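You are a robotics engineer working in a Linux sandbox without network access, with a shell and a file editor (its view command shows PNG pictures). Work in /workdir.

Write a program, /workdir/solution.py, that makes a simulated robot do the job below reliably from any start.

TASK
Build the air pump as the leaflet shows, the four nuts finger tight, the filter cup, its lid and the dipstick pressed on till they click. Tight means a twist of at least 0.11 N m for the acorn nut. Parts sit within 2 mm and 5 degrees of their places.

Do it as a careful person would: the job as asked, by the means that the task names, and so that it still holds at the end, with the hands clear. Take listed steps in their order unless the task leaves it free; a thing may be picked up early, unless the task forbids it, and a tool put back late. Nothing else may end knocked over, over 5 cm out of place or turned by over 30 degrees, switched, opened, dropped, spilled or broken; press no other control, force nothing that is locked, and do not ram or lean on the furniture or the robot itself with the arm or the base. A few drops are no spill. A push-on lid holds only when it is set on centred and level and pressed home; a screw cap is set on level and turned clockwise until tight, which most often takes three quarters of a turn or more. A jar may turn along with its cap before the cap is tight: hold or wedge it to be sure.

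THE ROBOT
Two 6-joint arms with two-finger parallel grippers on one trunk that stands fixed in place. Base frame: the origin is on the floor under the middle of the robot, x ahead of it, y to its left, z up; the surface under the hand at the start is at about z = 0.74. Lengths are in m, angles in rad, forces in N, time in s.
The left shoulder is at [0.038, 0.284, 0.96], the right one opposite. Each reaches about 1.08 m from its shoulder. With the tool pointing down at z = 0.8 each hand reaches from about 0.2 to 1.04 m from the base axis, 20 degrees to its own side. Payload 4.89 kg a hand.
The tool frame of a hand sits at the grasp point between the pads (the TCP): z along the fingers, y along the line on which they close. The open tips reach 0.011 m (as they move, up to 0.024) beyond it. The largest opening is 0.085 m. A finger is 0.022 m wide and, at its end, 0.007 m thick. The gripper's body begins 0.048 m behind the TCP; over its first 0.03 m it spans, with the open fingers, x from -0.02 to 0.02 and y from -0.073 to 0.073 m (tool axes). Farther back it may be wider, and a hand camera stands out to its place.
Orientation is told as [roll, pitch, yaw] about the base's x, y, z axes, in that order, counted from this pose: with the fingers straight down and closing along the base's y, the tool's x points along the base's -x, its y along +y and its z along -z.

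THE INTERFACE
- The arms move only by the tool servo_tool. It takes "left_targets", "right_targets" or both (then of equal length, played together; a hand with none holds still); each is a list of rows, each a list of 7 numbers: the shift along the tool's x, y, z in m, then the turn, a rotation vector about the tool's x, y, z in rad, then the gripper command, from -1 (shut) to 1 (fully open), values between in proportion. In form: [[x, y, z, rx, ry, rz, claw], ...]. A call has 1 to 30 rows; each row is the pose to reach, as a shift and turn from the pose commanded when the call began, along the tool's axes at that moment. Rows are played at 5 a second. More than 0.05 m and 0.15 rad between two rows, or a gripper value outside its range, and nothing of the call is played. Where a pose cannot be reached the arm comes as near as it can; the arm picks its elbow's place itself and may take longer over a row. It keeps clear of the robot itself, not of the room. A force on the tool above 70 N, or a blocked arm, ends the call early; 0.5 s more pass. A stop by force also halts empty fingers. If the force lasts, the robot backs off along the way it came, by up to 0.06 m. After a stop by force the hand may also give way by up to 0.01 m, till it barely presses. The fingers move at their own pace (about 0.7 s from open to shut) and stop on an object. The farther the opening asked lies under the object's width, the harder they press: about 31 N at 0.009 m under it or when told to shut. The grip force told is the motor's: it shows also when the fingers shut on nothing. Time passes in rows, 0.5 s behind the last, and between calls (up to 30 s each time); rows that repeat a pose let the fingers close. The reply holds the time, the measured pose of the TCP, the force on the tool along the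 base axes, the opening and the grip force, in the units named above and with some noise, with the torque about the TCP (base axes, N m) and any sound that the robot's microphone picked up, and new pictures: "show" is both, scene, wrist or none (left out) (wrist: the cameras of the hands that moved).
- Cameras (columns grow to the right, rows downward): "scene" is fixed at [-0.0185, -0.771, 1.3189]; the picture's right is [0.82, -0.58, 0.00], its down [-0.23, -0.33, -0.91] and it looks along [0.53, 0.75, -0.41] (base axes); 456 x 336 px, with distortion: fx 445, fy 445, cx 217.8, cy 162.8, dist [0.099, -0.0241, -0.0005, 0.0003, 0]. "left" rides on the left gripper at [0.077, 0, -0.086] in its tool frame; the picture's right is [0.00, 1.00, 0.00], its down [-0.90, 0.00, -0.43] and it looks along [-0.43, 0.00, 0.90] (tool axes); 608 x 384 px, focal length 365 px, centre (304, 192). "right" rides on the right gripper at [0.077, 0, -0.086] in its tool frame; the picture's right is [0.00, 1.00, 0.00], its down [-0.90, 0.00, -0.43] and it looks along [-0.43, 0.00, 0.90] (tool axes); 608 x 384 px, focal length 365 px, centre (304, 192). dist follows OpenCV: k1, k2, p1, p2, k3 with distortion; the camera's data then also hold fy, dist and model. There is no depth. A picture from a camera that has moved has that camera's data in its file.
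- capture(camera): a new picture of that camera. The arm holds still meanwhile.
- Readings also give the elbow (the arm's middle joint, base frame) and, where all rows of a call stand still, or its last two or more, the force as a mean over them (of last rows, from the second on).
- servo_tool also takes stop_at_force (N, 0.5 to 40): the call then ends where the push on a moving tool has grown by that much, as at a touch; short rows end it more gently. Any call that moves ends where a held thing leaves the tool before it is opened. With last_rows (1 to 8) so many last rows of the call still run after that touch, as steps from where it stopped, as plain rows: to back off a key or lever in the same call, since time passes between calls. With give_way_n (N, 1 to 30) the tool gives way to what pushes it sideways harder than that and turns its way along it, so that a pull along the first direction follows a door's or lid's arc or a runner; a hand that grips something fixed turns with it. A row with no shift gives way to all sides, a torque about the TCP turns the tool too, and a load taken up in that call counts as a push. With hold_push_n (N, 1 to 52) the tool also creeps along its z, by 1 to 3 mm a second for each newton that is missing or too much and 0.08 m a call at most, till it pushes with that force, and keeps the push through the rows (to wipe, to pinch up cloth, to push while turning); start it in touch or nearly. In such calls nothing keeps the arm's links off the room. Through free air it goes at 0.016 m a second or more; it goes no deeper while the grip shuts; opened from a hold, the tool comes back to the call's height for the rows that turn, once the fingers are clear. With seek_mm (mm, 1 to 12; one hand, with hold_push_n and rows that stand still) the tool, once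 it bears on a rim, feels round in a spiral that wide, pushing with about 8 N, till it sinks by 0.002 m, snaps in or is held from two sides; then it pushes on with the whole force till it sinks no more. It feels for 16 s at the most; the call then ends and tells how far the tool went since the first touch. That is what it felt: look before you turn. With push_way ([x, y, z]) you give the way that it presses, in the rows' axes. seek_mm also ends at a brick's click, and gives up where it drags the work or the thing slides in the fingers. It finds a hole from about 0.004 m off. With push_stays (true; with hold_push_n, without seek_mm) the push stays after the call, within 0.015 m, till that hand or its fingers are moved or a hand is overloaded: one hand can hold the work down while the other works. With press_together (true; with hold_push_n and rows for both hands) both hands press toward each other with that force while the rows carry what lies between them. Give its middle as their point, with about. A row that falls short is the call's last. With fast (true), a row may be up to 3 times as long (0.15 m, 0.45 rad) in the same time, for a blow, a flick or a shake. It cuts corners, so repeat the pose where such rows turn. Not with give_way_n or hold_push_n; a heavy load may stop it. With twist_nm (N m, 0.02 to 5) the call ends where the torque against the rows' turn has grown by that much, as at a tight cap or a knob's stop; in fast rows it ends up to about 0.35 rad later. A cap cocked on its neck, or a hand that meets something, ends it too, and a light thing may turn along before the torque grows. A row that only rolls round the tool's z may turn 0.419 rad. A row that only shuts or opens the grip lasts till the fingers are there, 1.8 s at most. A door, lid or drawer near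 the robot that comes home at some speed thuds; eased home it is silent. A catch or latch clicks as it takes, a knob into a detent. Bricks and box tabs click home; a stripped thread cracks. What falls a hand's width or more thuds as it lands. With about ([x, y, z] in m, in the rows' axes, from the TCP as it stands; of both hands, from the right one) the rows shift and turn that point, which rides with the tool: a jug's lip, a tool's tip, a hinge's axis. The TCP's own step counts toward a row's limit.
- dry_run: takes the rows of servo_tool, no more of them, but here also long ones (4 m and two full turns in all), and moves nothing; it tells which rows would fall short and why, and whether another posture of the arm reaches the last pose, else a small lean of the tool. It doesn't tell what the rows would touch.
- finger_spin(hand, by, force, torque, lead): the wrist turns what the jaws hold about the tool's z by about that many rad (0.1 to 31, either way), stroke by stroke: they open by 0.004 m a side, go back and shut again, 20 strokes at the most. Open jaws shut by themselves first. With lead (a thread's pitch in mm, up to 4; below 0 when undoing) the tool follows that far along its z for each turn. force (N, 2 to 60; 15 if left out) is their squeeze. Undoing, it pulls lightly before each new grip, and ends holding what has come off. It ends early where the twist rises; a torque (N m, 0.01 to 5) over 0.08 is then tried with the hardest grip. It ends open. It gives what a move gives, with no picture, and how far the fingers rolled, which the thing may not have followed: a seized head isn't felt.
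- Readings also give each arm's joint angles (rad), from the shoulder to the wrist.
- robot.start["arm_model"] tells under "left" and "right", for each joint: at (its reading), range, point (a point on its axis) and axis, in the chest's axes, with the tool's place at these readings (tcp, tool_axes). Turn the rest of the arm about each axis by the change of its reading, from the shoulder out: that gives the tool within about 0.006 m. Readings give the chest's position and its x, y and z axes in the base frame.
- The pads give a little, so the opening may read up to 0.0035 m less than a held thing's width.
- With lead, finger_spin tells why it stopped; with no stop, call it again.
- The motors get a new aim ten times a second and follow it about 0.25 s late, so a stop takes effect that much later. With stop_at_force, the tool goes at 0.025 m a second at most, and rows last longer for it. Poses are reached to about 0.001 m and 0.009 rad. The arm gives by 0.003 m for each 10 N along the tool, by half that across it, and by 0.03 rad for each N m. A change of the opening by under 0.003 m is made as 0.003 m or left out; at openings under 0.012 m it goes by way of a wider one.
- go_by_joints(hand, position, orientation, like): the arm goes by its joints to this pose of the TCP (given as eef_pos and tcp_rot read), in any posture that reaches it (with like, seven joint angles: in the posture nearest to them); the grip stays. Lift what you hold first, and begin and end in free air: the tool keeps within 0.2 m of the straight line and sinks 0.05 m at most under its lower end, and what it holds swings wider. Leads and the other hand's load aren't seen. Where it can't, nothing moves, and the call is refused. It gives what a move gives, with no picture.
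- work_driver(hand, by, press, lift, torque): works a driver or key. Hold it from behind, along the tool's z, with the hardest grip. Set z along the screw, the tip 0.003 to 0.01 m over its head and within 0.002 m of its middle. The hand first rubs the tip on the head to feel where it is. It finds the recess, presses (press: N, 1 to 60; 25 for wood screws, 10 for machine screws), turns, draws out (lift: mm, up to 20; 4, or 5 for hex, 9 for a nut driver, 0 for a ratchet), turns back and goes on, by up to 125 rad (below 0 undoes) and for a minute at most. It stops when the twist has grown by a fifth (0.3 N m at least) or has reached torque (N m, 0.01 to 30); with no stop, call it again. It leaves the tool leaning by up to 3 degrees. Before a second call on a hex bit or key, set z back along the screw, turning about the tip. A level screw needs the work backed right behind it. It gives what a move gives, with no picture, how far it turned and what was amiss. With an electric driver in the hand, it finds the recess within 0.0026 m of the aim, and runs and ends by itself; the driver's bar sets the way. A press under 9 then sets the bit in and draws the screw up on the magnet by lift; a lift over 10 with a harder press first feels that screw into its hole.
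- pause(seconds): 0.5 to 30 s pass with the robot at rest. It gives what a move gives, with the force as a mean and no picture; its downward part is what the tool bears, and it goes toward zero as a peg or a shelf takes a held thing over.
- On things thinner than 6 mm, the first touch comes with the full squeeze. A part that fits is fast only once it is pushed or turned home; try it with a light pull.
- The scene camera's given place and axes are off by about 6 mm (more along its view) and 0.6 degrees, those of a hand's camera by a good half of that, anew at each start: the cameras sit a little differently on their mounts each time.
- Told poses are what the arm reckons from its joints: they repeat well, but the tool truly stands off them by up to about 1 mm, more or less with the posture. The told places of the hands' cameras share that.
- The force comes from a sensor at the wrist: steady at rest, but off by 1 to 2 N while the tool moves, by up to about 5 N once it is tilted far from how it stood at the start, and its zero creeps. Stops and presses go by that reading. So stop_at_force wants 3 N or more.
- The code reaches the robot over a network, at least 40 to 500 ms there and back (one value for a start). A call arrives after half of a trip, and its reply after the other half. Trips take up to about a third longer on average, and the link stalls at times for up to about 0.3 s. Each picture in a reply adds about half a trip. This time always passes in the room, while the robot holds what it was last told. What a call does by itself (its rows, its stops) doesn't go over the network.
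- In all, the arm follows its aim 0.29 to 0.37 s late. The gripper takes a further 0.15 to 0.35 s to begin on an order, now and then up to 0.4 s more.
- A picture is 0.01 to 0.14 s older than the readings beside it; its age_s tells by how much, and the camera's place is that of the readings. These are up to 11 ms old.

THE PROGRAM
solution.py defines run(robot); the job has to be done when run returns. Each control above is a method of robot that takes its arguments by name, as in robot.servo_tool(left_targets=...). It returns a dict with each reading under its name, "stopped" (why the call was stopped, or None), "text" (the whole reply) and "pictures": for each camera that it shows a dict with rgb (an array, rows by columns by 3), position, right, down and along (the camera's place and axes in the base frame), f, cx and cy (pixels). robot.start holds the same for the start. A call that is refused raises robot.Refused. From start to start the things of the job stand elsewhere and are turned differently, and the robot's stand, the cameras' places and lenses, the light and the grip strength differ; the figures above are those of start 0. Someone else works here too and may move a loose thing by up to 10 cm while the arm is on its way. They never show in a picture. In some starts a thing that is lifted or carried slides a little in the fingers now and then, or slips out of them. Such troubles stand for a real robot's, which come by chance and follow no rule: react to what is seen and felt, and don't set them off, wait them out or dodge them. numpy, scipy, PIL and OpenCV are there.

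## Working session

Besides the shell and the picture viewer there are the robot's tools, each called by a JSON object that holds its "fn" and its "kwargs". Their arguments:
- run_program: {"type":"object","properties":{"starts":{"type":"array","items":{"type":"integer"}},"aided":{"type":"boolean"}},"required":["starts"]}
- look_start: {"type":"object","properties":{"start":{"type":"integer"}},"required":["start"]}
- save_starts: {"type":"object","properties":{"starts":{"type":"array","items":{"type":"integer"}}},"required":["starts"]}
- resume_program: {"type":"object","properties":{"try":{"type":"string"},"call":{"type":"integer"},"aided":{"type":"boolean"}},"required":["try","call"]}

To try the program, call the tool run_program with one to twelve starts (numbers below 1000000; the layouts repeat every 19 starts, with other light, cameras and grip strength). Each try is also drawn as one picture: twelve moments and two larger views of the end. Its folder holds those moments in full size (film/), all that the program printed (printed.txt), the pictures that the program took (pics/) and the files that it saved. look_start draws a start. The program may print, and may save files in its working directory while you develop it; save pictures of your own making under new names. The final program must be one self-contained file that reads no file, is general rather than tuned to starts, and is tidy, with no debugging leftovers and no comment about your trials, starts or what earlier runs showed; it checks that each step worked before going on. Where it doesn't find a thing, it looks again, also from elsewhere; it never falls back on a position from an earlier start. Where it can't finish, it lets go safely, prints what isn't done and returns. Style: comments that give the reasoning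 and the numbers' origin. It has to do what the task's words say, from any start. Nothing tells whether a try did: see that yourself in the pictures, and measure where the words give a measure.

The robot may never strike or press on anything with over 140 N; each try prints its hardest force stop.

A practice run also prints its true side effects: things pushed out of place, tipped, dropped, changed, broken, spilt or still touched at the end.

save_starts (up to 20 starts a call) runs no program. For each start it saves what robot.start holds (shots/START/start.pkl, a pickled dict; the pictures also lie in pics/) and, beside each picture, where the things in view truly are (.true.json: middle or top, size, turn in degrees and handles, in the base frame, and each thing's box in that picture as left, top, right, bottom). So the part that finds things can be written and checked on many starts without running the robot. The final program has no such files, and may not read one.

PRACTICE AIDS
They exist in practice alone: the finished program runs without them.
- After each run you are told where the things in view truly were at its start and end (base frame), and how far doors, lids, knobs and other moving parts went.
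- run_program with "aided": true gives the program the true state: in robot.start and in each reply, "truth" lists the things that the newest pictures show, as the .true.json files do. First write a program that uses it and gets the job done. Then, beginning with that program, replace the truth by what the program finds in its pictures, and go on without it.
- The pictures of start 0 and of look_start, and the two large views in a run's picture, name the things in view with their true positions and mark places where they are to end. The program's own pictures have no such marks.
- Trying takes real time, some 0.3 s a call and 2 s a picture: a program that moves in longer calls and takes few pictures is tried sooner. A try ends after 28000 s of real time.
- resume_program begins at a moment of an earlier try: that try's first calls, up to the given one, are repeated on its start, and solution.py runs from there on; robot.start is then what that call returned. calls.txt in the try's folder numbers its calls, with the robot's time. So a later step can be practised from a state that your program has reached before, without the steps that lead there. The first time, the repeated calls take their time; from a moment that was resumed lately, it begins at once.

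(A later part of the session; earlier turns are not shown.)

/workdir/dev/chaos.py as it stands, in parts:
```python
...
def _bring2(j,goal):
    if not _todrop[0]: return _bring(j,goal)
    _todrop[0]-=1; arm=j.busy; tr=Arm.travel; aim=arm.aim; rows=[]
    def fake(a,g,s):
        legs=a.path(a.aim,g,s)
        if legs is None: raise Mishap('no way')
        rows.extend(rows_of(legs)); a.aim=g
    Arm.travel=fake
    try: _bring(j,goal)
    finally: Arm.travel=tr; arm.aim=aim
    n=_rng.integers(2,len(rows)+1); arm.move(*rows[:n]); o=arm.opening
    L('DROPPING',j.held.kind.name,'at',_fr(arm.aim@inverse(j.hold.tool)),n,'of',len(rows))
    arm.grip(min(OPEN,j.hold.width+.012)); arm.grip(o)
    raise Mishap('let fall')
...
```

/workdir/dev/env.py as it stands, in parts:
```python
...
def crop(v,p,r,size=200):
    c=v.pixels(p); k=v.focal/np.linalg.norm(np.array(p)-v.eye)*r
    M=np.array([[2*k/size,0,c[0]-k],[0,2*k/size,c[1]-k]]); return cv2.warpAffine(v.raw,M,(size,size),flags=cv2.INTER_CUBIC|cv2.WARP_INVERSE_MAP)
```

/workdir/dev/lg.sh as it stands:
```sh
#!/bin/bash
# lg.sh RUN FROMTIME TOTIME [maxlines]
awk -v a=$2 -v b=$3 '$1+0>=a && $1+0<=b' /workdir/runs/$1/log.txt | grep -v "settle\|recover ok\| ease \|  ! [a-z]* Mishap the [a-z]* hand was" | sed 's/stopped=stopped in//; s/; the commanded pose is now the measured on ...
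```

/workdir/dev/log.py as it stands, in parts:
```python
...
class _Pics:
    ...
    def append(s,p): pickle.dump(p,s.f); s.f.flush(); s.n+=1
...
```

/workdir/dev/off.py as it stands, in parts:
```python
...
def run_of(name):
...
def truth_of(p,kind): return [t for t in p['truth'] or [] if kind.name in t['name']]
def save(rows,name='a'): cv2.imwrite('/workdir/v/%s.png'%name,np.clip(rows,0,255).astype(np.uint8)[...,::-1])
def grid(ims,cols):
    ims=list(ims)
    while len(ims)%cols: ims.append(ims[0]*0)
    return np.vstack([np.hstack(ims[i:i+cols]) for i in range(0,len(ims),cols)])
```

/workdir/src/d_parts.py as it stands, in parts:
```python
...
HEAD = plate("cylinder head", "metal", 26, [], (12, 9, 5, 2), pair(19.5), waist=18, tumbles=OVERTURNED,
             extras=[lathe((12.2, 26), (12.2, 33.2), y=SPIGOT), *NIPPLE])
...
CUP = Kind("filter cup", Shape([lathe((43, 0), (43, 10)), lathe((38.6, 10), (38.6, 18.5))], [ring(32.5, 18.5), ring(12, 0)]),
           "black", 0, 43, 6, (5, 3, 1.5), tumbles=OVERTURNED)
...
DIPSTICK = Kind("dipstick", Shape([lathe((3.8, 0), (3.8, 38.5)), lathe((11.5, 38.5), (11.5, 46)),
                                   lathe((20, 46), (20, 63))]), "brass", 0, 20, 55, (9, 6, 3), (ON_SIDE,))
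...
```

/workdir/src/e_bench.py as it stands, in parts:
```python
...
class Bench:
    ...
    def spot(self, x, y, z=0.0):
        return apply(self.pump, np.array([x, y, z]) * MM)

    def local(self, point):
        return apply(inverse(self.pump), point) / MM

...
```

{"fn": "run_program", "kwargs": {"starts": [228,237,235,243,234,233,238,241], "aided": true}}

```text
start 228: the program ran to its end; ended at 2852 s after 1100 calls; force stops 0; side effects: pump lid on the floor; pump dipstick on the floor; picture: runs/031_start228/film.png
truly, at the start (base frame, m): base gasket middle [0.583, 0.282, 0.762], turned -86.0 degrees; copper gasket middle [0.479, 0.388, 0.762], turned -87.0 degrees; head gasket middle [0.568, 0.389, 0.762], turned -83.0 degrees; valve plate middle [0.501, 0.28, 0.765], turned -90.0 degrees; finned cylinder middle [0.364, 0.103, 0.77], turned -92.0 degrees; intake valve middle [0.638, -0.217, 0.748], turned 170.0 degrees; outlet valve middle [0.432, 0.087, 0.748], turned 65.0 degrees; cylinder head middle [0.373, 0.382, 0.756], turned -108.0 degrees; stud washer middle [0.585, -0.065, 0.76], turned -90.0 degrees; stud washer middle [0.585, -0.115, 0.76], turned -90.0 degrees; stud washer middle [0.585, -0.165, 0.76], turned -90.0 degrees; stud washer middle [0.585, -0.215, 0.76], turned -90.0 degrees; filter element middle [0.553, -0.35, 0.751], turned 110.0 degrees; acorn nut middle [0.46, 0.045, 0.747], turned -16.0 degrees; acorn nut middle [0.538, 0.183, 0.747], turned 19.0 degrees; acorn nut middle [0.623, -0.317, 0.747], turned -53.0 degrees
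truly, at the end (base frame, m): head gasket middle [0.54, 0.08, 0.897], turned -90.0 degrees; valve plate middle [0.54, 0.08, 0.892], turned -91.0 degrees; finned cylinder middle [0.54, 0.08, 0.856], turned -90.0 degrees; cylinder head middle [0.541, 0.072, 0.914], turned -90.0 degrees; stud washer middle [0.634, -0.066, 0.741], turned -81.0 degrees; stud washer middle [0.586, -0.088, 0.75], turned -150.0 degrees; filter element middle [0.541, 0.085, 0.944], turned 162.0 degrees; acorn nut middle [0.46, 0.045, 0.747], turned -16.0 degrees; filter cup middle [0.541, 0.084, 0.933], turned 154.0 degrees; oil dipstick middle [0.26, -0.002, 0.01], turned -131.0 degrees; rotor vane middle [0.46, -0.621, 0.762], turned 0.0 degrees; rotor vane middle [0.46, -0.585, 0.762], turned 0.0 degrees; cylinder liner middle [0.58, -0.735, 0.758], turned -50.0 degrees; end plate middle [0.58, -0.62, 0.747], turned -115.0 degrees
Trying again: let fall.
Trying again: let fall.
Trying again: let fall.
Trying again: let fall.
Trying again: let fall.
Trying again: let fall.
Trying again: let fall.
Trying again: let fall.
Trying again: the filter cup is not where it was.
Trying again: the filter cup is not where it was.
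Trying again: the filter cup is not where it was.
Trying again: the filter cup lies otherwise than it seemed.
Trying again: the filter cup lies otherwise than it seemed.
Trying again: the filter cup lies otherwise than it seemed.
Trying again: the filter cup is not where it was.
Trying again: the filter cup lies otherwise than it seemed.
Trying again: the filter cup is not where it was.
Trying again: the filter cup lies otherwise than it seemed.
Trying again: let fall.
Trying again: let fall.
Trying again: a finger met something over the filter element.
Trying again: a finger met something over the filter element.
Trying again: let fall.
GAVE UP filter lid no filter lid is to be seen
Trying again: the dipstick is not where it was.
GAVE UP dipstick no dipstick is to be seen
Stopped: no dipstick is to be seen.
Not fitted: washer, acorn nut, filter lid, dipstick.

start 237: the program ran to its end; ended at 1583 s after 669 calls; force stops 0; side effects: none; picture: runs/031_start237/film.png
truly, at the start (base frame, m): base gasket middle [0.476, 0.129, 0.762], turned -99.0 degrees; copper gasket middle [0.399, 0.237, 0.762], turned -87.0 degrees; head gasket middle [0.479, 0.242, 0.762], turned -90.0 degrees; valve plate middle [0.385, 0.127, 0.765], turned -90.0 degrees; finned cylinder middle [0.311, -0.04, 0.77], turned 113.0 degrees; intake valve middle [0.367, -0.15, 0.748], turned 140.0 degrees; outlet valve middle [0.299, -0.262, 0.748], turned 97.0 degrees; cylinder head middle [0.343, 0.361, 0.756], turned 177.0 degrees; stud washer middle [0.485, -0.215, 0.76], turned -90.0 degrees; stud washer middle [0.485, -0.265, 0.76], turned -90.0 degrees; stud washer middle [0.485, -0.315, 0.76], turned -90.0 degrees; stud washer middle [0.485, -0.365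, 0.76], turned -90.0 degrees; filter element middle [0.436, -0.446, 0.751], turned -89.0 degrees; acorn nut middle [0.332, -0.408, 0.747], turned 78.0 degrees; acorn nut middle [0.514, -0.01, 0.747], turned 74.0 degrees; acorn nut middle [0.422, -0.337, 0.747], turned 40.0 degrees
truly, at the end (base frame, m): valve plate middle [0.44, -0.069, 0.892], turned -90.0 degrees; finned cylinder middle [0.44, -0.07, 0.856], turned 90.0 degrees; cylinder head middle [0.44, -0.078, 0.914], turned -90.0 degrees; stud washer middle [0.483, -0.166, 0.741], turned 23.0 degrees; filter element middle [0.436, -0.446, 0.751], turned -89.0 degrees; acorn nut middle [0.422, -0.337, 0.747], turned 40.0 degrees; acorn nut middle [0.459, -0.039, 0.943], turned -176.0 degrees; filter lid middle [0.426, -0.238, 0.754], turned -51.0 degrees; oil dipstick middle [0.514, -0.453, 0.75], turned 21.0 degrees; rotor vane middle [0.36, -0.735, 0.762], turned 0.0 degrees; rotor vane middle [0.36, -0.771, 0.762], turned 0.0 degrees; end plate middle [0.48, -0.77, 0.747], turned -115.0 degrees; cylinder liner middle [0.48, -0.885, 0.758], turned -50.0 degrees
Trying again: let fall.
Trying again: let fall.
Trying again: let fall.
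Trying again: let fall.
Trying again: the left hand was stopped: stopped in row 1 (left hand): the held thing left the tool; the commanded pose is now the measured one.
Trying again: let fall.
Trying again: let fall.
GAVE UP acorn nut the acorn nut is on, but not fast
Trying again: let fall.
GAVE UP filter cup no filter cup is to be seen
Stopped: no filter cup is to be seen.
Not fitted: washer, acorn nut, filter cup, filter element, filter lid, dipstick.

start 235: the program ran to its end; ended at 2038 s after 838 calls; force stops 0; side effects: pump lid on the floor; picture: runs/031_start235/film.png
truly, at the start (base frame, m): base gasket middle [0.723, 0.223, 0.762], turned -94.0 degrees; copper gasket middle [0.637, 0.338, 0.762], turned -90.0 degrees; head gasket middle [0.73, 0.342, 0.762], turned -90.0 degrees; valve plate middle [0.635, 0.227, 0.765], turned -90.0 degrees; finned cylinder middle [0.555, 0.095, 0.77], turned 44.0 degrees; intake valve middle [0.608, -0.026, 0.748], turned -143.0 degrees; outlet valve middle [0.504, -0.209, 0.748], turned -20.0 degrees; cylinder head middle [0.516, 0.324, 0.756], turned 84.0 degrees; stud washer middle [0.735, -0.115, 0.76], turned -90.0 degrees; stud washer middle [0.735, -0.165, 0.76], turned -90.0 degrees; stud washer middle [0.735, -0.215, 0.76], turned -90.0 degrees; stud washer middle [0.735, -0.265, 0.76], turned -90.0 degrees; filter element middle [0.792, -0.025, 0.751], turned 26.0 degrees; acorn nut middle [0.695, -0.34, 0.747], turned -56.0 degrees; acorn nut middle [0.689, -0.147, 0.747], turned -50.0 degrees; acorn nut middle [0.775, -0.153, 0.747], turned 159.0 degrees
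truly, at the end (base frame, m): base gasket middle [0.69, 0.03, 0.826], turned -90.0 degrees; copper gasket middle [0.69, 0.03, 0.887], turned -90.0 degrees; head gasket middle [0.69, 0.03, 0.897], turned -90.0 degrees; valve plate middle [0.69, 0.03, 0.892], turned -90.0 degrees; finned cylinder middle [0.69, 0.03, 0.856], turned 90.0 degrees; cylinder head middle [0.69, 0.021, 0.914], turned -90.0 degrees; stud washer middle [0.716, -0.119, 0.75], turned -50.0 degrees; stud washer middle [0.716, -0.108, 0.752], turned -77.0 degrees; stud washer middle [0.58, -0.117, 0.741], turned -74.0 degrees; filter element middle [0.689, 0.034, 0.944], turned 22.0 degrees; acorn nut middle [0.695, -0.34, 0.747], turned -56.0 degrees; acorn nut middle [0.657, -0.116, 0.747], turned 179.0 degrees; acorn nut middle [0.775, -0.153, 0.747], turned 159.0 degrees; filter cup middle [0.69, 0.034, 0.933], turned -8.0 degrees; oil dipstick middle [0.638, 0.03, 0.789], turned 16.0 degrees; rotor vane middle [0.61, -0.671, 0.762], turned 0.0 degrees
Trying again: the outlet valve is not where it was.
Trying again: let fall.
Trying again: let fall.
Trying again: let fall.
Trying again: let fall.
Trying again: let fall.
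Trying again: let fall.
Trying again: let fall.
Trying again: let fall.
Trying again: the right hand was stopped: stopped in row 7 (right hand): the held thing left the tool; the commanded pose is now the measured one.
Trying again: let fall.
Trying again: let fall.
Trying again: let fall.
GAVE UP filter lid no filter lid is to be seen
Trying again: let fall.
Trying again: no way.
Trying again: the left hand was stopped: stopped in row 2 (left hand): the held thing left the tool; the commanded pose is now the measured one.
The pump is built.

start 243: the program ran to its end; ended at 5570 s after 2143 calls; force stops 0; side effects: none; picture: runs/031_start243/film.png
truly, at the start (base frame, m): base gasket middle [0.534, 0.22, 0.762], turned -94.0 degrees; copper gasket middle [0.435, 0.342, 0.762], turned -90.0 degrees; head gasket middle [0.519, 0.345, 0.762], turned -84.0 degrees; valve plate middle [0.442, 0.228, 0.765], turned -73.0 degrees; finned cylinder middle [0.314, 0.216, 0.77], turned -93.0 degrees; intake valve middle [0.57, -0.187, 0.748], turned -81.0 degrees; outlet valve middle [0.459, 0.152, 0.748], turned -45.0 degrees; cylinder head middle [0.338, 0.377, 0.756], turned -125.0 degrees; stud washer middle [0.535, -0.115, 0.76], turned -90.0 degrees; stud washer middle [0.535, -0.165, 0.76], turned -90.0 degrees; stud washer middle [0.535, -0.215, 0.76], turned -90.0 degrees; stud washer middle [0.535, -0.265, 0.76], turned -90.0 degrees; filter element middle [0.53, -0.409, 0.751], turned -104.0 degrees; acorn nut middle [0.414, -0.059, 0.747], turned -86.0 degrees; acorn nut middle [0.428, -0.168, 0.747], turned -176.0 degrees; acorn nut middle [0.532, 0.112, 0.747], turned -96.0 degrees
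truly, at the end (base frame, m): base gasket middle [0.49, 0.03, 0.826], turned -90.0 degrees; valve plate middle [0.491, 0.029, 0.892], turned -90.0 degrees; finned cylinder middle [0.49, 0.03, 0.856], turned -90.0 degrees; cylinder head middle [0.49, 0.021, 0.914], turned -90.0 degrees; stud washer middle [0.513, 0.108, 0.741], turned -43.0 degrees; stud washer middle [0.58, 0.068, 0.741], turned 72.0 degrees; stud washer middle [0.582, -0.114, 0.741], turned -90.0 degrees; acorn nut middle [0.428, -0.168, 0.747], turned -176.0 degrees; acorn nut middle [0.532, 0.112, 0.747], turned -96.0 degrees; acorn nut middle [0.412, -0.221, 0.747], turned 82.0 degrees; filter cup middle [0.49, 0.034, 0.933], turned 111.0 degrees; filter lid middle [0.49, 0.034, 0.947], turned 115.0 degrees; rotor vane middle [0.41, -0.671, 0.762], turned 0.0 degrees; rotor vane middle [0.41, -0.635, 0.762], turned 0.0 degrees; cylinder liner middle [0.53, -0.785, 0.758], turned -50.0 degrees; end plate middle [0.53, -0.67, 0.747], turned -115.0 degrees
Trying again: a finger met something over the intake valve.
Trying again: let fall.
Trying again: let fall.
Trying again: let fall.
Trying again: let fall.
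Trying again: let fall.
Trying again: let fall.
Trying again: let fall.
Trying again: let fall.
Trying again: let fall.
Trying again: let fall.
Trying again: let fall.
Trying again: the filter lid lies otherwise than it seemed.
Trying again: let fall.
Trying again: the left hand fell short.
Trying again: the dipstick is not where it was.
Trying again: let fall.
Trying again: let fall.
Trying again: the dipstick is not where it was.
Trying again: the dipstick is not where it was.
Trying again: the dipstick is not where it was.
Trying again: the dipstick is not where it was.
Trying again: the dipstick is not where it was.
Trying again: the dipstick is not where it was.
Trying again: the dipstick is not where it was.
Trying again: the dipstick is not where it was.
Trying again: the dipstick is not where it was.
Trying again: the dipstick is not where it was.
Trying again: the dipstick is not where it was.
Trying again: the dipstick is not where it was.
Trying again: the dipstick is not where it was.
Trying again: the dipstick is not where it was.
Trying again: the dipstick is not where it was.
Trying again: the dipstick is not where it was.
Trying again: the dipstick is not where it was.
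Trying again: the dipstick is not where it was.
Trying again: the dipstick is not where it was.
Trying again: the dipstick is not where it was.
Trying again: the dipstick is not where it was.
Trying again: the dipstick is not where it was.
Trying again: the dipstick is not where it was.
Trying again: the dipstick is not where it was.
Trying again: the dipstick is not where it was.
GAVE UP dipstick the dipstick could not be fitted
Stopped: the dipstick could not be fitted.
Not fitted: washer, acorn nut, dipstick.

start 234: the program ran to its end; ended at 1058 s after 407 calls; force stops 0; side effects: pump outlet on the floor; picture: runs/031_start234/film.png
truly, at the start (base frame, m): base gasket middle [0.63, 0.227, 0.762], turned -90.0 degrees; copper gasket middle [0.554, 0.334, 0.761], turned -93.0 degrees; head gasket middle [0.63, 0.342, 0.762], turned -90.0 degrees; valve plate middle [0.537, 0.221, 0.765], turned -97.0 degrees; finned cylinder middle [0.428, 0.049, 0.77], turned -74.0 degrees; intake valve middle [0.702, -0.145, 0.748], turned 45.0 degrees; outlet valve middle [0.513, 0.034, 0.748], turned 68.0 degrees; cylinder head middle [0.435, 0.224, 0.756], turned -122.0 degrees; stud washer middle [0.635, -0.115, 0.76], turned -90.0 degrees; stud washer middle [0.635, -0.165, 0.76], turned -90.0 degrees; stud washer middle [0.635, -0.215, 0.76], turned -90.0 degrees; stud washer middle [0.635, -0.265, 0.76], turned -90.0 degrees; filter element middle [0.566, -0.265, 0.751], turned -3.0 degrees; acorn nut middle [0.595, 0.109, 0.747], turned 73.0 degrees; acorn nut middle [0.389, -0.071, 0.747], turned 12.0 degrees; acorn nut middle [0.523, -0.107, 0.747], turned 87.0 degrees
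truly, at the end (base frame, m): base gasket middle [0.59, 0.03, 0.826], turned -90.0 degrees; copper gasket middle [0.59, 0.029, 0.887], turned -90.0 degrees; head gasket middle [0.63, 0.342, 0.762], turned -90.0 degrees; valve plate middle [0.59, 0.029, 0.892], turned -90.0 degrees; finned cylinder middle [0.59, 0.03, 0.856], turned -90.0 degrees; intake valve middle [0.591, 0.04, 0.899], turned 90.0 degrees; stud washer middle [0.635, -0.115, 0.76], turned -90.0 degrees; stud washer middle [0.635, -0.165, 0.76], turned -90.0 degrees; stud washer middle [0.635, -0.215, 0.76], turned -90.0 degrees; stud washer middle [0.635, -0.265, 0.76], turned -90.0 degrees; filter element middle [0.566, -0.265, 0.751], turned -3.0 degrees; acorn nut middle [0.389, -0.071, 0.747], turned 12.0 degrees; acorn nut middle [0.523, -0.107, 0.747], turned 87.0 degrees; acorn nut middle [0.46, -0.077, 0.747], turned -138.0 degrees; filter cup middle [0.553, -0.158, 0.749], turned 179.0 degrees; filter lid middle [0.588, -0.376, 0.754], turned -104.0 degrees
Trying again: let fall.
Trying again: let fall.
Trying again: let fall.
Trying again: let fall.
Trying again: let fall.
Trying again: the outlet valve is not where it was.
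GAVE UP outlet valve no outlet valve is to be seen
Stopped: no outlet valve is to be seen.
Not fitted: outlet valve, head gasket, cylinder head, washer, acorn nut, filter cup, filter element, filter lid, dipstick.

start 233: the program ran to its end; ended at 1307 s after 472 calls; force stops 0; side effects: none; picture: runs/031_start233/film.png
truly, at the start (base frame, m): base gasket middle [0.533, 0.271, 0.762], turned -90.0 degrees; copper gasket middle [0.439, 0.396, 0.762], turned -90.0 degrees; head gasket middle [0.537, 0.392, 0.762], turned -92.0 degrees; valve plate middle [0.437, 0.282, 0.765], turned -87.0 degrees; finned cylinder middle [0.306, 0.163, 0.77], turned -171.0 degrees; intake valve middle [0.583, -0.113, 0.748], turned -121.0 degrees; outlet valve middle [0.367, -0.215, 0.748], turned 93.0 degrees; cylinder head middle [0.335, 0.385, 0.756], turned -55.0 degrees; stud washer middle [0.535, -0.065, 0.76], turned -90.0 degrees; stud washer middle [0.535, -0.115, 0.76], turned -90.0 degrees; stud washer middle [0.535, -0.165, 0.76], turned -90.0 degrees; stud washer middle [0.535, -0.215, 0.76], turned -90.0 degrees; filter element middle [0.469, -0.196, 0.751], turned -33.0 degrees; acorn nut middle [0.442, 0.173, 0.747], turned -168.0 degrees; acorn nut middle [0.616, 0.169, 0.747], turned -136.0 degrees; acorn nut middle [0.372, -0.15, 0.747], turned 108.0 degrees
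truly, at the end (base frame, m): head gasket middle [0.49, 0.079, 0.897], turned -90.0 degrees; valve plate middle [0.49, 0.079, 0.892], turned -90.0 degrees; finned cylinder middle [0.49, 0.079, 0.856], turned -91.0 degrees; outlet valve middle [0.49, 0.067, 0.899], turned -152.0 degrees; cylinder head middle [0.439, 0.185, 0.767], turned -69.0 degrees; acorn nut middle [0.372, -0.15, 0.747], turned 108.0 degrees; acorn nut middle [0.417, -0.141, 0.747], turned -135.0 degrees; filter lid middle [0.354, 0.031, 0.754], turned -11.0 degrees; oil dipstick middle [0.301, -0.085, 0.75], turned 51.0 degrees; rotor vane middle [0.41, -0.621, 0.762], turned 0.0 degrees; rotor vane middle [0.41, -0.585, 0.762], turned 0.0 degrees; cylinder liner middle [0.53, -0.735, 0.758], turned -50.0 degrees; end plate middle [0.53, -0.62, 0.747], turned -115.0 degrees
Trying again: let fall.
Trying again: the left hand was stopped: stopped in row 5 (left hand): the held thing left the tool; the commanded pose is now the measured one.
Trying again: let fall.
Trying again: let fall.
Trying again: let fall.
Trying again: let fall.
Trying again: let fall.
Trying again: let fall.
Trying again: the cylinder head is not where it was.
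GAVE UP cylinder head no cylinder head is to be seen
Stopped: no cylinder head is to be seen.
Not fitted: cylinder head, washer, acorn nut, filter cup, filter element, filter lid, dipstick.

start 238: the program ran to its end; ended at 940 s after 298 calls; force stops 0; side effects: pump plate on the floor; picture: runs/031_start238/film.png
truly, at the start (base frame, m): base gasket middle [0.585, 0.329, 0.762], turned -84.0 degrees; copper gasket middle [0.489, 0.444, 0.762], turned -92.0 degrees; head gasket middle [0.58, 0.442, 0.762], turned -90.0 degrees; valve plate middle [0.483, 0.327, 0.765], turned -85.0 degrees; finned cylinder middle [0.407, 0.2, 0.77], turned -99.0 degrees; intake valve middle [0.392, 0.275, 0.748], turned -166.0 degrees; outlet valve middle [0.627, -0.144, 0.748], turned -176.0 degrees; cylinder head middle [0.4, 0.564, 0.756], turned 162.0 degrees; stud washer middle [0.585, -0.015, 0.76], turned -90.0 degrees; stud washer middle [0.585, -0.065, 0.76], turned -90.0 degrees; stud washer middle [0.585, -0.115, 0.76], turned -90.0 degrees; stud washer middle [0.585, -0.165, 0.76], turned -90.0 degrees; filter element middle [0.503, -0.118, 0.751], turned 179.0 degrees; acorn nut middle [0.642, 0.09, 0.747], turned -36.0 degrees; acorn nut middle [0.353, -0.215, 0.747], turned -135.0 degrees; acorn nut middle [0.481, -0.063, 0.747], turned 1.0 degrees
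truly, at the end (base frame, m): copper gasket middle [0.54, 0.13, 0.887], turned -91.0 degrees; head gasket middle [0.58, 0.442, 0.762], turned -90.0 degrees; finned cylinder middle [0.54, 0.129, 0.856], turned -90.0 degrees; outlet valve middle [0.627, -0.144, 0.748], turned -176.0 degrees; stud washer middle [0.585, -0.015, 0.76], turned -90.0 degrees; stud washer middle [0.585, -0.065, 0.76], turned -90.0 degrees; stud washer middle [0.585, -0.115, 0.76], turned -90.0 degrees; stud washer middle [0.585, -0.165, 0.76], turned -90.0 degrees; filter element middle [0.503, -0.118, 0.751], turned 179.0 degrees; acorn nut middle [0.642, 0.09, 0.747], turned -36.0 degrees; acorn nut middle [0.481, -0.063, 0.747], turned 1.0 degrees; acorn nut middle [0.436, -0.301, 0.747], turned 162.0 degrees; filter cup middle [0.496, -0.23, 0.749], turned 72.0 degrees; filter lid middle [0.509, 0.006, 0.754], turned 11.0 degrees; oil dipstick middle [0.406, -0.107, 0.75], turned -166.0 degrees; rotor vane middle [0.46, -0.571, 0.762], turned 0.0 degrees
Trying again: let fall.
Trying again: let fall.
Trying again: let fall.
Trying again: the valve plate is not where it was.
GAVE UP valve plate there is no way to grip the valve plate where it lies
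Stopped: there is no way to grip the valve plate where it lies.
Not fitted: valve plate, intake valve, outlet valve, head gasket, cylinder head, washer, acorn nut, filter cup, filter element, filter lid, dipstick.

start 241: the program ran to its end; ended at 5596 s after 1731 calls; force stops 0; side effects: pump plate on the floor; pump intake on the floor; picture: runs/031_start241/film.png
truly, at the start (base frame, m): base gasket middle [0.63, 0.177, 0.762], turned -90.0 degrees; copper gasket middle [0.535, 0.292, 0.762], turned -90.0 degrees; head gasket middle [0.636, 0.291, 0.762], turned -89.0 degrees; valve plate middle [0.545, 0.175, 0.765], turned -85.0 degrees; finned cylinder middle [0.458, 0.008, 0.77], turned -107.0 degrees; intake valve middle [0.487, -0.12, 0.748], turned -68.0 degrees; outlet valve middle [0.452, -0.365, 0.748], turned -27.0 degrees; cylinder head middle [0.453, 0.229, 0.756], turned -87.0 degrees; stud washer middle [0.635, -0.165, 0.76], turned -90.0 degrees; stud washer middle [0.635, -0.215, 0.76], turned -90.0 degrees; stud washer middle [0.635, -0.265, 0.76], turned -90.0 degrees; stud washer middle [0.635, -0.315, 0.76], turned -90.0 degrees; filter element middle [0.55, -0.3, 0.751], turned 131.0 degrees; acorn nut middle [0.472, 0.131, 0.747], turned -55.0 degrees; acorn nut middle [0.569, -0.19, 0.747], turned 78.0 degrees; acorn nut middle [0.399, -0.121, 0.747], turned -119.0 degrees
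truly, at the end (base frame, m): head gasket middle [0.636, 0.291, 0.762], turned -89.0 degrees; finned cylinder middle [0.59, -0.02, 0.856], turned -90.0 degrees; outlet valve middle [0.452, -0.365, 0.748], turned -27.0 degrees; cylinder head middle [0.59, -0.029, 0.904], turned -89.0 degrees; stud washer middle [0.635, -0.265, 0.76], turned -90.0 degrees; stud washer middle [0.635, -0.315, 0.76], turned -90.0 degrees; filter element middle [0.55, -0.3, 0.751], turned 131.0 degrees; acorn nut middle [0.475, 0.138, 0.747], turned -71.0 degrees; acorn nut middle [0.569, -0.19, 0.747], turned 78.0 degrees; acorn nut middle [0.656, -0.122, 0.747], turned -11.0 degrees; filter lid middle [0.425, -0.468, 0.754], turned -175.0 degrees; oil dipstick middle [0.504, -0.22, 0.75], turned -151.0 degrees; rotor vane middle [0.51, -0.685, 0.762], turned 0.0 degrees; rotor vane middle [0.51, -0.721, 0.762], turned 0.0 degrees
Trying again: let fall.
Trying again: let fall.
Trying again: let fall.
Trying again: the valve plate is not where it was.
Trying again: the valve plate is not where it was.
Trying again: the valve plate is not where it was.
Trying again: the valve plate is not where it was.
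Trying again: the valve plate is not where it was.
Trying again: the valve plate is not where it was.
Trying again: the valve plate is not where it was.
Trying again: the valve plate is not where it was.
Trying again: the valve plate is not where it was.
Trying again: the valve plate is not where it was.
Trying again: the valve plate is not where it was.
Trying again: the valve plate is not where it was.
Trying again: the valve plate is not where it was.
Trying again: the valve plate is not where it was.
Trying again: the valve plate is not where it was.
Trying again: the left hand fell short.
Trying again: let fall.
Trying again: the intake valve is not where it was.
Trying again: the intake valve is not where it was.
Trying again: the intake valve is not where it was.
Trying again: the intake valve is not where it was.
Trying again: the intake valve is not where it was.
Trying again: the intake valve is not where it was.
Trying again: the intake valve is not where it was.
Trying again: the intake valve is not where it was.
Trying again: the intake valve is not where it was.
Trying again: the intake valve is not where it was.
Trying again: the intake valve is not where it was.
Trying again: the intake valve is not where it was.
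Trying again: the intake valve is not where it was.
Trying again: the intake valve is not where it was.
Trying again: the intake valve is not where it was.
Trying again: the intake valve is not where it was.
Trying again: the intake valve is not where it was.
GAVE UP intake valve no intake valve is to be seen
Stopped: no intake valve is to be seen.
Not fitted: intake valve, outlet valve, head gasket, cylinder head, washer, acorn nut, filter cup, filter element, filter lid, dipstick.
```

```bash
cd /workdir
for r in 228 237 235 243 234 233 238 241; do echo "== $r"; grep -E "DROPPING|GAVEUP|LEAN|recognise #" runs/031_start$r/log.txt | sed 's/  */ /g; s/\[ /[/g; s/recognise #//; s/DROPPING/D/' | awk '/ D /{c=0} {if(c++<2||/GAVEUP|LEAN/)print}' | cut -c1-125 | head -34; done | sed 's/yaw[-0-9]* //; s/filter //; s/\.[0-9] / /g' | head -170
```

```text
== 228
 505 D washer at [92 -144 44.2] tilt0 4 of 18
 517 [51] washer [94 -145 0. ] tilt0 0.94 err[0 0 0.6] tilt0 
 537 D washer at [50 -155 210.7] tilt0 7 of 13
 549 [54] washer [46 -167 9. ] tilt0 0.93 err[0 0 0.6] tilt180 
 572 D washer at [78. -82 212.9] tilt0 18 of 23
 583 [57] washer [81. -83 0. ] tilt0 0.93 err[1 0 0.6] tilt0 
 686 D acorn nut at [-5 -49 208.4] tilt0 17 of 21
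 710 [68, 69] acorn nut [12 -279 7. ] tilt90 0.84 err[0. -0. 0.8] tilt90 
 781 D acorn nut at [-30 -164 41.1] tilt0 6 of 22
 792 [75] acorn nut [-31 -164 0. ] tilt0 0.75 err[0 0 0.8] tilt0 
 811 D acorn nut at [24 -82 209.2] tilt0 12 of 16
 824 [78] acorn nut [-121 -75 7. ] tilt90 0.86 err[0 0 0.8] tilt90 
 1113 D cup at [-56 -134 60.1] tilt0 11 of 22
 1125 [91] cup [-56. -133 0. ] tilt0 0.64 err[-0 0 1.1] tilt0 
 1148 D cup at [-84 -81 203. ] tilt0 14 of 19
 1161 [94] cup [-90. -83 18.5] tilt180 0.83 truth - 
 1618 D element at [-6 -287 35.2] tilt0 7 of 27
 1628 [132] element [-7 -287 0. ] tilt0 0.94 err[0 0 1.3] tilt0 
 1645 D element at [47 -99. 214.4] tilt0 15 of 19
 1661 [135] element [47. -98 0. ] tilt0 0.95 err[0. 0 1.3] tilt0 
 1771 D lid at [1 -36 229.1] tilt0 10 of 13
 2240 GAVEUP lid no filter lid is to be seen
 2846 GAVEUP dipstick no dipstick is to be seen
== 237
 149 [19, 20] cup [81 -66 0. ] tilt0 0.59 truth - 
 473 D washer at [77. -107 59.1] tilt0 6 of 19
 498 [55] washer [77 -105 0. ] tilt0 0.96 err[-0 -0 0.3] tilt0 
 520 D washer at [76 -107 173.6] tilt0 10 of 18
 713 [81, 82] washer [162 203 4. ] tilt28 0.69 err[84 309 4.2] tilt0 
 737 D washer at [59 -51 207.8] tilt0 16 of 20
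 748 [85] washer [44 -96 0. ] tilt0 0.71 err[0 -1 0.3] tilt0 
 845 D acorn nut at [-29 34 209.2] tilt0 15 of 18
 874 [99] acorn nut [-181 90 7. ] tilt90 0.77 err[-1 -0 0.5] tilt90 
 1021 D acorn nut at [-119 -26 65. ] tilt0 7 of 18
 1033 [111] acorn nut [-119 -26 0. ] tilt0 0.73 err[70 -120 3.4] tilt90 
 1055 D acorn nut at [19 30 207.4] tilt0 11 of 12
 1067 GAVEUP acorn nut the acorn nut is on, but not fast
 1104 D cup at [36 -23 203.2] tilt0 8 of 11
 1578 GAVEUP cup no filter cup is to be seen
== 235
 500 D washer at [45 -144 140.6] tilt0 3 of 12
 510 [52] washer [25 -148 9. ] tilt0 0.94 err[-0 0 0.2] tilt180 
 547 D washer at [24 -137 43.9] tilt0 4 of 19
 603 [61, 62] washer [51 -295 9. ] tilt0 0.95 err[6 -0 -9.8] tilt0 
 626 D washer at [-114 -103 44.5] tilt0 13 of 28
 636 [65] washer [-117 -104 0. ] tilt0 0.91 err[-0 0 0.2] tilt0 
 722 D acorn nut at [-33. -124. 210.6] tilt0 7 of 14
 731 [75] acorn nut [-33 -135 7. ] tilt90 0.81 err[0 0 0.5] tilt90 
 779 D acorn nut at [-79 -224 35.2] tilt0 2 of 21
 788 [81] acorn nut [-79 -224 0. ] tilt0 0.79 err[-45 -78 3.4] tilt90 
 806 D acorn nut at [-17 16 211.8] tilt0 18 of 21
 833 [87] acorn nut [-18. 16 182.5] tilt0 0.74 err[15 162 185.9] tilt90 
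 1064 D cup at [-117 -75 32.7] tilt0 7 of 21
 1074 [97] cup [-116 -81 0. ] tilt0 0.82 truth - 
 1092 D cup at [0 3 202.8] tilt0 16 of 16
 1167 [104] element [86 -78 0. ] tilt0 0.93 err[0 0 0.9] tilt0 
 1184 D element at [68 -60 118.9] tilt0 3 of 11
 1194 [107] element [93 -117 0. ] tilt0 0.94 err[0 -0. 0.9] tilt0 
 1256 D lid at [-57 -134 227.5] tilt0 21 of 28
 1273 [115, 116] lid [-201. -112 0. ] tilt0 0.81 truth - 
 1291 D lid at [-9 0 228.8] tilt0 17 of 19
 1874 GAVEUP lid no filter lid is to be seen
 1900 D dipstick at [-84 -78 84.9] tilt0 19 of 27
 1913 [187] dipstick [-53. -64 34.9] tilt114 0.74 truth - 
== 243
 530 D washer at [92. -144 66.3] tilt0 6 of 19
 540 [53] washer [92 -144. 0. ] tilt0 0.95 err[0 0 -0.1] tilt0 
 559 D washer at [28. 16 208. ] tilt0 14 of 16
 586 [59] washer [28 17 182.8] tilt0 0.83 err[-0. 1 -1.3] tilt0 
 607 D washer at [25 14 209.4] tilt0 12 of 14
 978 D acorn nut at [-119 -26 100.6] tilt0 9 of 18
 988 [106] acorn nut [-119 -26 0. ] tilt0 0.81 err[-0 0 0.1] tilt0 
 1009 D acorn nut at [-119 -26 207.3] tilt0 6 of 11
 1020 [109] acorn nut [-120. -26 0. ] tilt0 0.82 err[-0. 0 0.1] tilt0 [1.0s]
 1045 D acorn nut at [-14 18 210.6] tilt0 9 of 11
 1071 [115] acorn nut [-14 18 182.8] tilt0 0.66 err[0 0 -0.2] tilt0 
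 1270 D cup at [-70 74 35. ] tilt0 2 of 14
 1281 [122] cup [-71 78 5.2] tilt14 0.71 truth - 
 1303 D cup at [-72 78 233.3] tilt14 6 of 12
 1324 [125] cup [-131 152 2.5] tilt6 0.58 truth -; washer [23 78 0. ] yaw0 tilt0 0.96 err[0 0 
 1416 D element at [6 -73 216.5] tilt0 25 of 28
 1427 [132] element [3 -119 0. ] tilt0 0.92 err[0 0 0.6] tilt180 
 1445 D element at [2 -14 214.8] tilt0 9 of 11
 1470 [138] element [1 -21 197.8] tilt90 0.91 err[-0 0 -0.1] tilt90 
 1554 D lid at [-0 -116 195. ] tilt0 12 of 19
 1565 [148] lid [-85 -102 29. ] tilt180 0.90 truth - 
 1724 D lid at [-110 50 195.1] tilt0 13 of 20
 1735 [159] lid [-183 96 29. ] tilt180 0.87 truth - 
 1915 D dipstick at [-88 35 72.3] tilt0 31 of 34
 1934 [174, 175] dipstick [-119 -140 10. ] tilt90 0.82 truth - 
 2008 D dipstick at [-108 -72. 27.4] tilt23 18 of 32
 2024 [181, 182] dipstick [9 -86 1.8] tilt68 0.61 truth - 
 5562 GAVEUP dipstick the dipstick could not be fitted
== 234
 197 D finned cylinder at [-110 -46 65. ] tilt0 7 of 17
 207 [23] finned cylinder [-110 -46. 0. ] tilt0 0.95 err[0 -0 0.3] tilt0 [1.4s]
 314 D valve plate at [-90 128 64.3] tilt0 3 of 17
 338 [34] valve plate [-92 126 9.7] tilt12 0.86 err[0 -0 -0. ] tilt14 [1.5s]
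 362 D valve plate at [-85. 84 66.4] tilt0 7 of 17
 373 [37] valve plate [-107 73 -2.7] tilt3 0.81 err[-0 -0 -2.4] tilt0 [1.1s]
 439 D intake valve at [0 11 198.1] tilt0 20 of 21
 479 D outlet valve at [-46 8. 221.6] tilt0 23 of 28
 501 [49, 50] outlet valve [-170 164 26.1] tilt101 0.46 err[-131. 104 755.9] tilt90 [1.0s]
 1051 GAVEUP outlet valve no outlet valve is to be seen
== 233
 200 D finned cylinder at [-118 82 32.3] tilt0 9 of 25
 209 [23] finned cylinder [-136 53 0. ] tilt0 0.91 err[0. 0 -0.1] tilt0 [2.3s]
 343 D valve plate at [4 61 223.5] tilt0 15 of 19
 355 [37] valve plate [-56 110 11.1] tilt13 0.94 err[-0 0 -0.1] tilt14 [1.9s]
 385 D valve plate at [0. 0. 207.3] tilt0 23 of 23
 429 D intake valve at [56 -126 35.2] tilt0 5 of 19
 440 [44] intake valve [56 -126 9. ] tilt0 0.84 err[-0 -0 -0.3] tilt0 
 465 D intake valve at [-0 12 198. ] tilt0 22 of 23
 498 D outlet valve at [-85 -95 34.9] tilt0 11 of 24
 507 [51] outlet valve [-88 -95 0. ] tilt0 0.81 err[-0 0 -0.3] tilt0 
 622 D cylinder head at [-57 138 60.1] tilt0 7 of 18
 666 [65, 66] cylinder head [-59 112 15.1] tilt24 0.69 err[1. 0 2.2] tilt12 [3.2s]
 1299 GAVEUP cylinder head no cylinder head is to be seen
== 238
 208 D finned cylinder at [-111 45 136.2] tilt0 7 of 15
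 218 [23] finned cylinder [-111 44 0. ] tilt0 0.92 err[0 -1 0.8] tilt0 [2.0s]
 316 D valve plate at [-106 105 185.1] tilt0 10 of 19
 325 [34] valve plate [-100 107 4.2] tilt5 0.89 err[1. 0 -0. ] tilt6 [1.7s]
 351 D valve plate at [-73 82 211. ] tilt4 7 of 11
 760 [73, 74] valve plate [161 165. 11.5] tilt21 0.83 err[964 292 730. ] tilt54 [2.0s]
 920 GAVEUP valve plate there is no way to grip the valve plate where it lies
== 241
 208 D finned cylinder at [0 0 207.3] tilt0 17 of 17
 283 D valve plate at [-106. 106 158.1] tilt0 9 of 18
 294 [31] valve plate [-110 102. 3.5] tilt4 0.80 err[-0 0 3.7] tilt0 [1.8s]
 321 D valve plate at [-34 38 222.2] tilt0 11 of 15
 374 [36, 37] valve plate [-176 453 11.1] tilt22 0.75 err[523 99 751. ] tilt180 [4.2s]
 1580 D intake valve at [-74 -22 198.6] tilt0 14 of 20
 2154 [208, 209] intake valve [-62 50 14.8] tilt90 0.62 err[-574 136. 746.1] tilt90 
 5591 GAVEUP intake valve no intake valve is to be seen
```

```bash
cd /workdir && dev/lg.sh 031_start237 1055 1170 22 170; echo; dev/lg.sh 031_start243 2008 2200 14 190; echo; dev/lg.sh 031_start233 622 800 12 170; cd dev; cat > t77.py <<'EOF'
from off import *
ims=[]
def show(run,ns,pt=None,kind=None,r=.06):
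    b,P,V=run_of(run)
    for n in ns:
        T=truth_of(P[n],kind) if kind else []
        c=np.array(T[0]['centre']) if T else b.spot(*pt); print(run,n,P[n]['tag'],b.local(c).round(),T and T[0]['tilt'])
        ims.append(crop(V[n],c,r,300))
b,P,V=run_of('031_start237')
for n,p in enumerate(P):
    if p['t']>1104 and truth_of(p,CUP): print(n,p['tag'],[(b.local(t['centre']).round(),t['tilt']) for t in truth_of(p,CUP)]); break
show('031_start243',(181,182,183,184),(9,-86,10),DIPSTICK)
show('031_start233',(65,66,67,68),(-59,112,15),HEAD,.08)
save(grid(ims,4))
EOF
OMP_NUM_THREADS=1 python3 t77.py
```

```text
 1055.0 DROPPING acorn nut at [19.5 30.9 207.4] yaw0 tilt0.0 11 of 12
 1056.3 grip ask 26.0 gap 26.5 force 0 
 1058.0 grip ask 4.0 gap 0.0 force 16 
 1061.2 grip ask 6.0 gap 6.0 force 0 
 1062.3 trace from [19.7 31.1 236.5]
 1065.0 seen_on #114 off [0. 0.2 1.3] tilt 0.8 seat:err[-50.9 -27.5 188.5] tilt90 
 1065.0 trace True 
 1067.5 seen_on #115 off [-0. 0.2 1.4] tilt 0.8 seat:err[-50.9 -27.5 188.5] tilt90 
 1067.5 ! install Failed the acorn nut is on, but not fast
 1067.5 GAVEUP acorn nut the acorn nut is on, but not fast
 1070.0 grip ask 12.0 gap 12.0 force 0 
 1071.2 ===== filter cup calls 476
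 1071.2 choose right straight=True cost 1.9 open 55 pick [83.2 -69. 25. ] side-60 lean9 place [0.5 1.2 208.5] side-75 lean9 
 1079.3 update #116 [82.2 -66.1 0. ] yaw0 tilt0.0 score 0.63 truth - 
 1079.3 choose right straight=True cost 1.9 open 55 pick [83.7 -68.7 25. ] side-60 lean9 place [0.5 1.2 208.5] side-75 lean9 
 1092.2 update #117 [82.2 -66.6 -0.4] yaw0 tilt0.0 score 0.56 truth - 
 1097.2 feel False by 21.4 -> [83.8 -69.4 24.1] F[-0.2 0. 0.2] 
 1098.7 grip ask 33.0 gap 42.8 force 22 
 1099.6 bring at [0.6 1. 227.5] side-75 lean9 [2.2s]
 1104.1 DROPPING filter cup at [36.5 -23.8 203.2] yaw-9 tilt0.2 8 of 11
 1105.4 note right stopped=None heard=thud rolled=None at [37.7 -26.5 227.6] gap 54.8 
 1105.4 grip ask 54.8 gap 54.8 force 0 

 2008.5 DROPPING dipstick at [-108.6 -72. 27.4] yaw-108 tilt23.1 18 of 32
 2009.8 grip ask 31.5 gap 31.7 force 0 
 2011.1 grip ask 10.0 gap 9.1 force 0 
 2013.4 grip ask 15.1 gap 15.1 force 0 
 2014.6 trace from [-97.2 -75.4 97.3]
 2024.6 recognise #[181, 182] dipstick [9.5 -86.5 1.8] yaw84 tilt68.8 0.61 truth - 
 2024.6 trace False 
 2024.6 choose right straight=True cost 3.5 open 32 pick [-53.8 -80.9 35.3] side-6 lean42 place [-60.6 0. 86.5] side-180 lean27 
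 2031.0 ! update Mishap the dipstick is not where it was
 2034.2 grip ask 21.1 gap 21.3 force 0 
 2035.3 trace from [-41.6 -81.9 21.7]
 2070.1 recognise #[189, 190] dipstick [-68.7 -101.2 1.8] yaw-68 tilt73.0 0.58 truth - 
 2070.1 trace False [4.8s]
 2070.1 choose right straight=False cost 3.8 open 32 pick [-28.4 -85.4 37. ] side-157 lean27 place [-148.3 -25.1 37. ] side134 lean27 [4.1s]

 622.9 DROPPING cylinder head at [-57.3 138.4 60.1] yaw0 tilt0.0 7 of 18
 624.2 grip ask 70.0 gap 70.9 force 0 
 625.6 grip ask 48.0 gap 48.8 force 0 
 627.9 grip ask 54.8 gap 54.9 force 0 
 629.0 trace from [-57. 135.3 85.8]
 666.1 recognise #[65, 66] cylinder head [-59.5 112.4 15.1] yaw24 tilt24.4 0.69 err[1. 0.6 2.2] tilt12 [3.2s]
 666.1 trace False [20.9s]
 666.1 choose left straight=True cost 4.5 open 70 pick [-49. 113.9 38.4] side112 lean24 place [0. 0. 183.1] side90 lean0 
 675.2 ! update Mishap the cylinder head is not where it was
 684.0 grip ask 60.9 gap 60.8 force 0 
 685.2 trace from [-52.1 113.5 31.5]
031_start243 181 search [  9. -86.  10.] []
031_start243 182 search [  9. -86.  10.] []
031_start243 183 fetch [  9. -86.  10.] []
031_start243 184 search [  9. -86.  10.] []
031_start233 65 search [-51. 105.  27.] 12
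031_start233 66 search [-51. 105.  27.] 12
031_start233 67 fetch [-51. 105.  27.] 12
031_start233 68 search [-51. 105.  27.] 12
```

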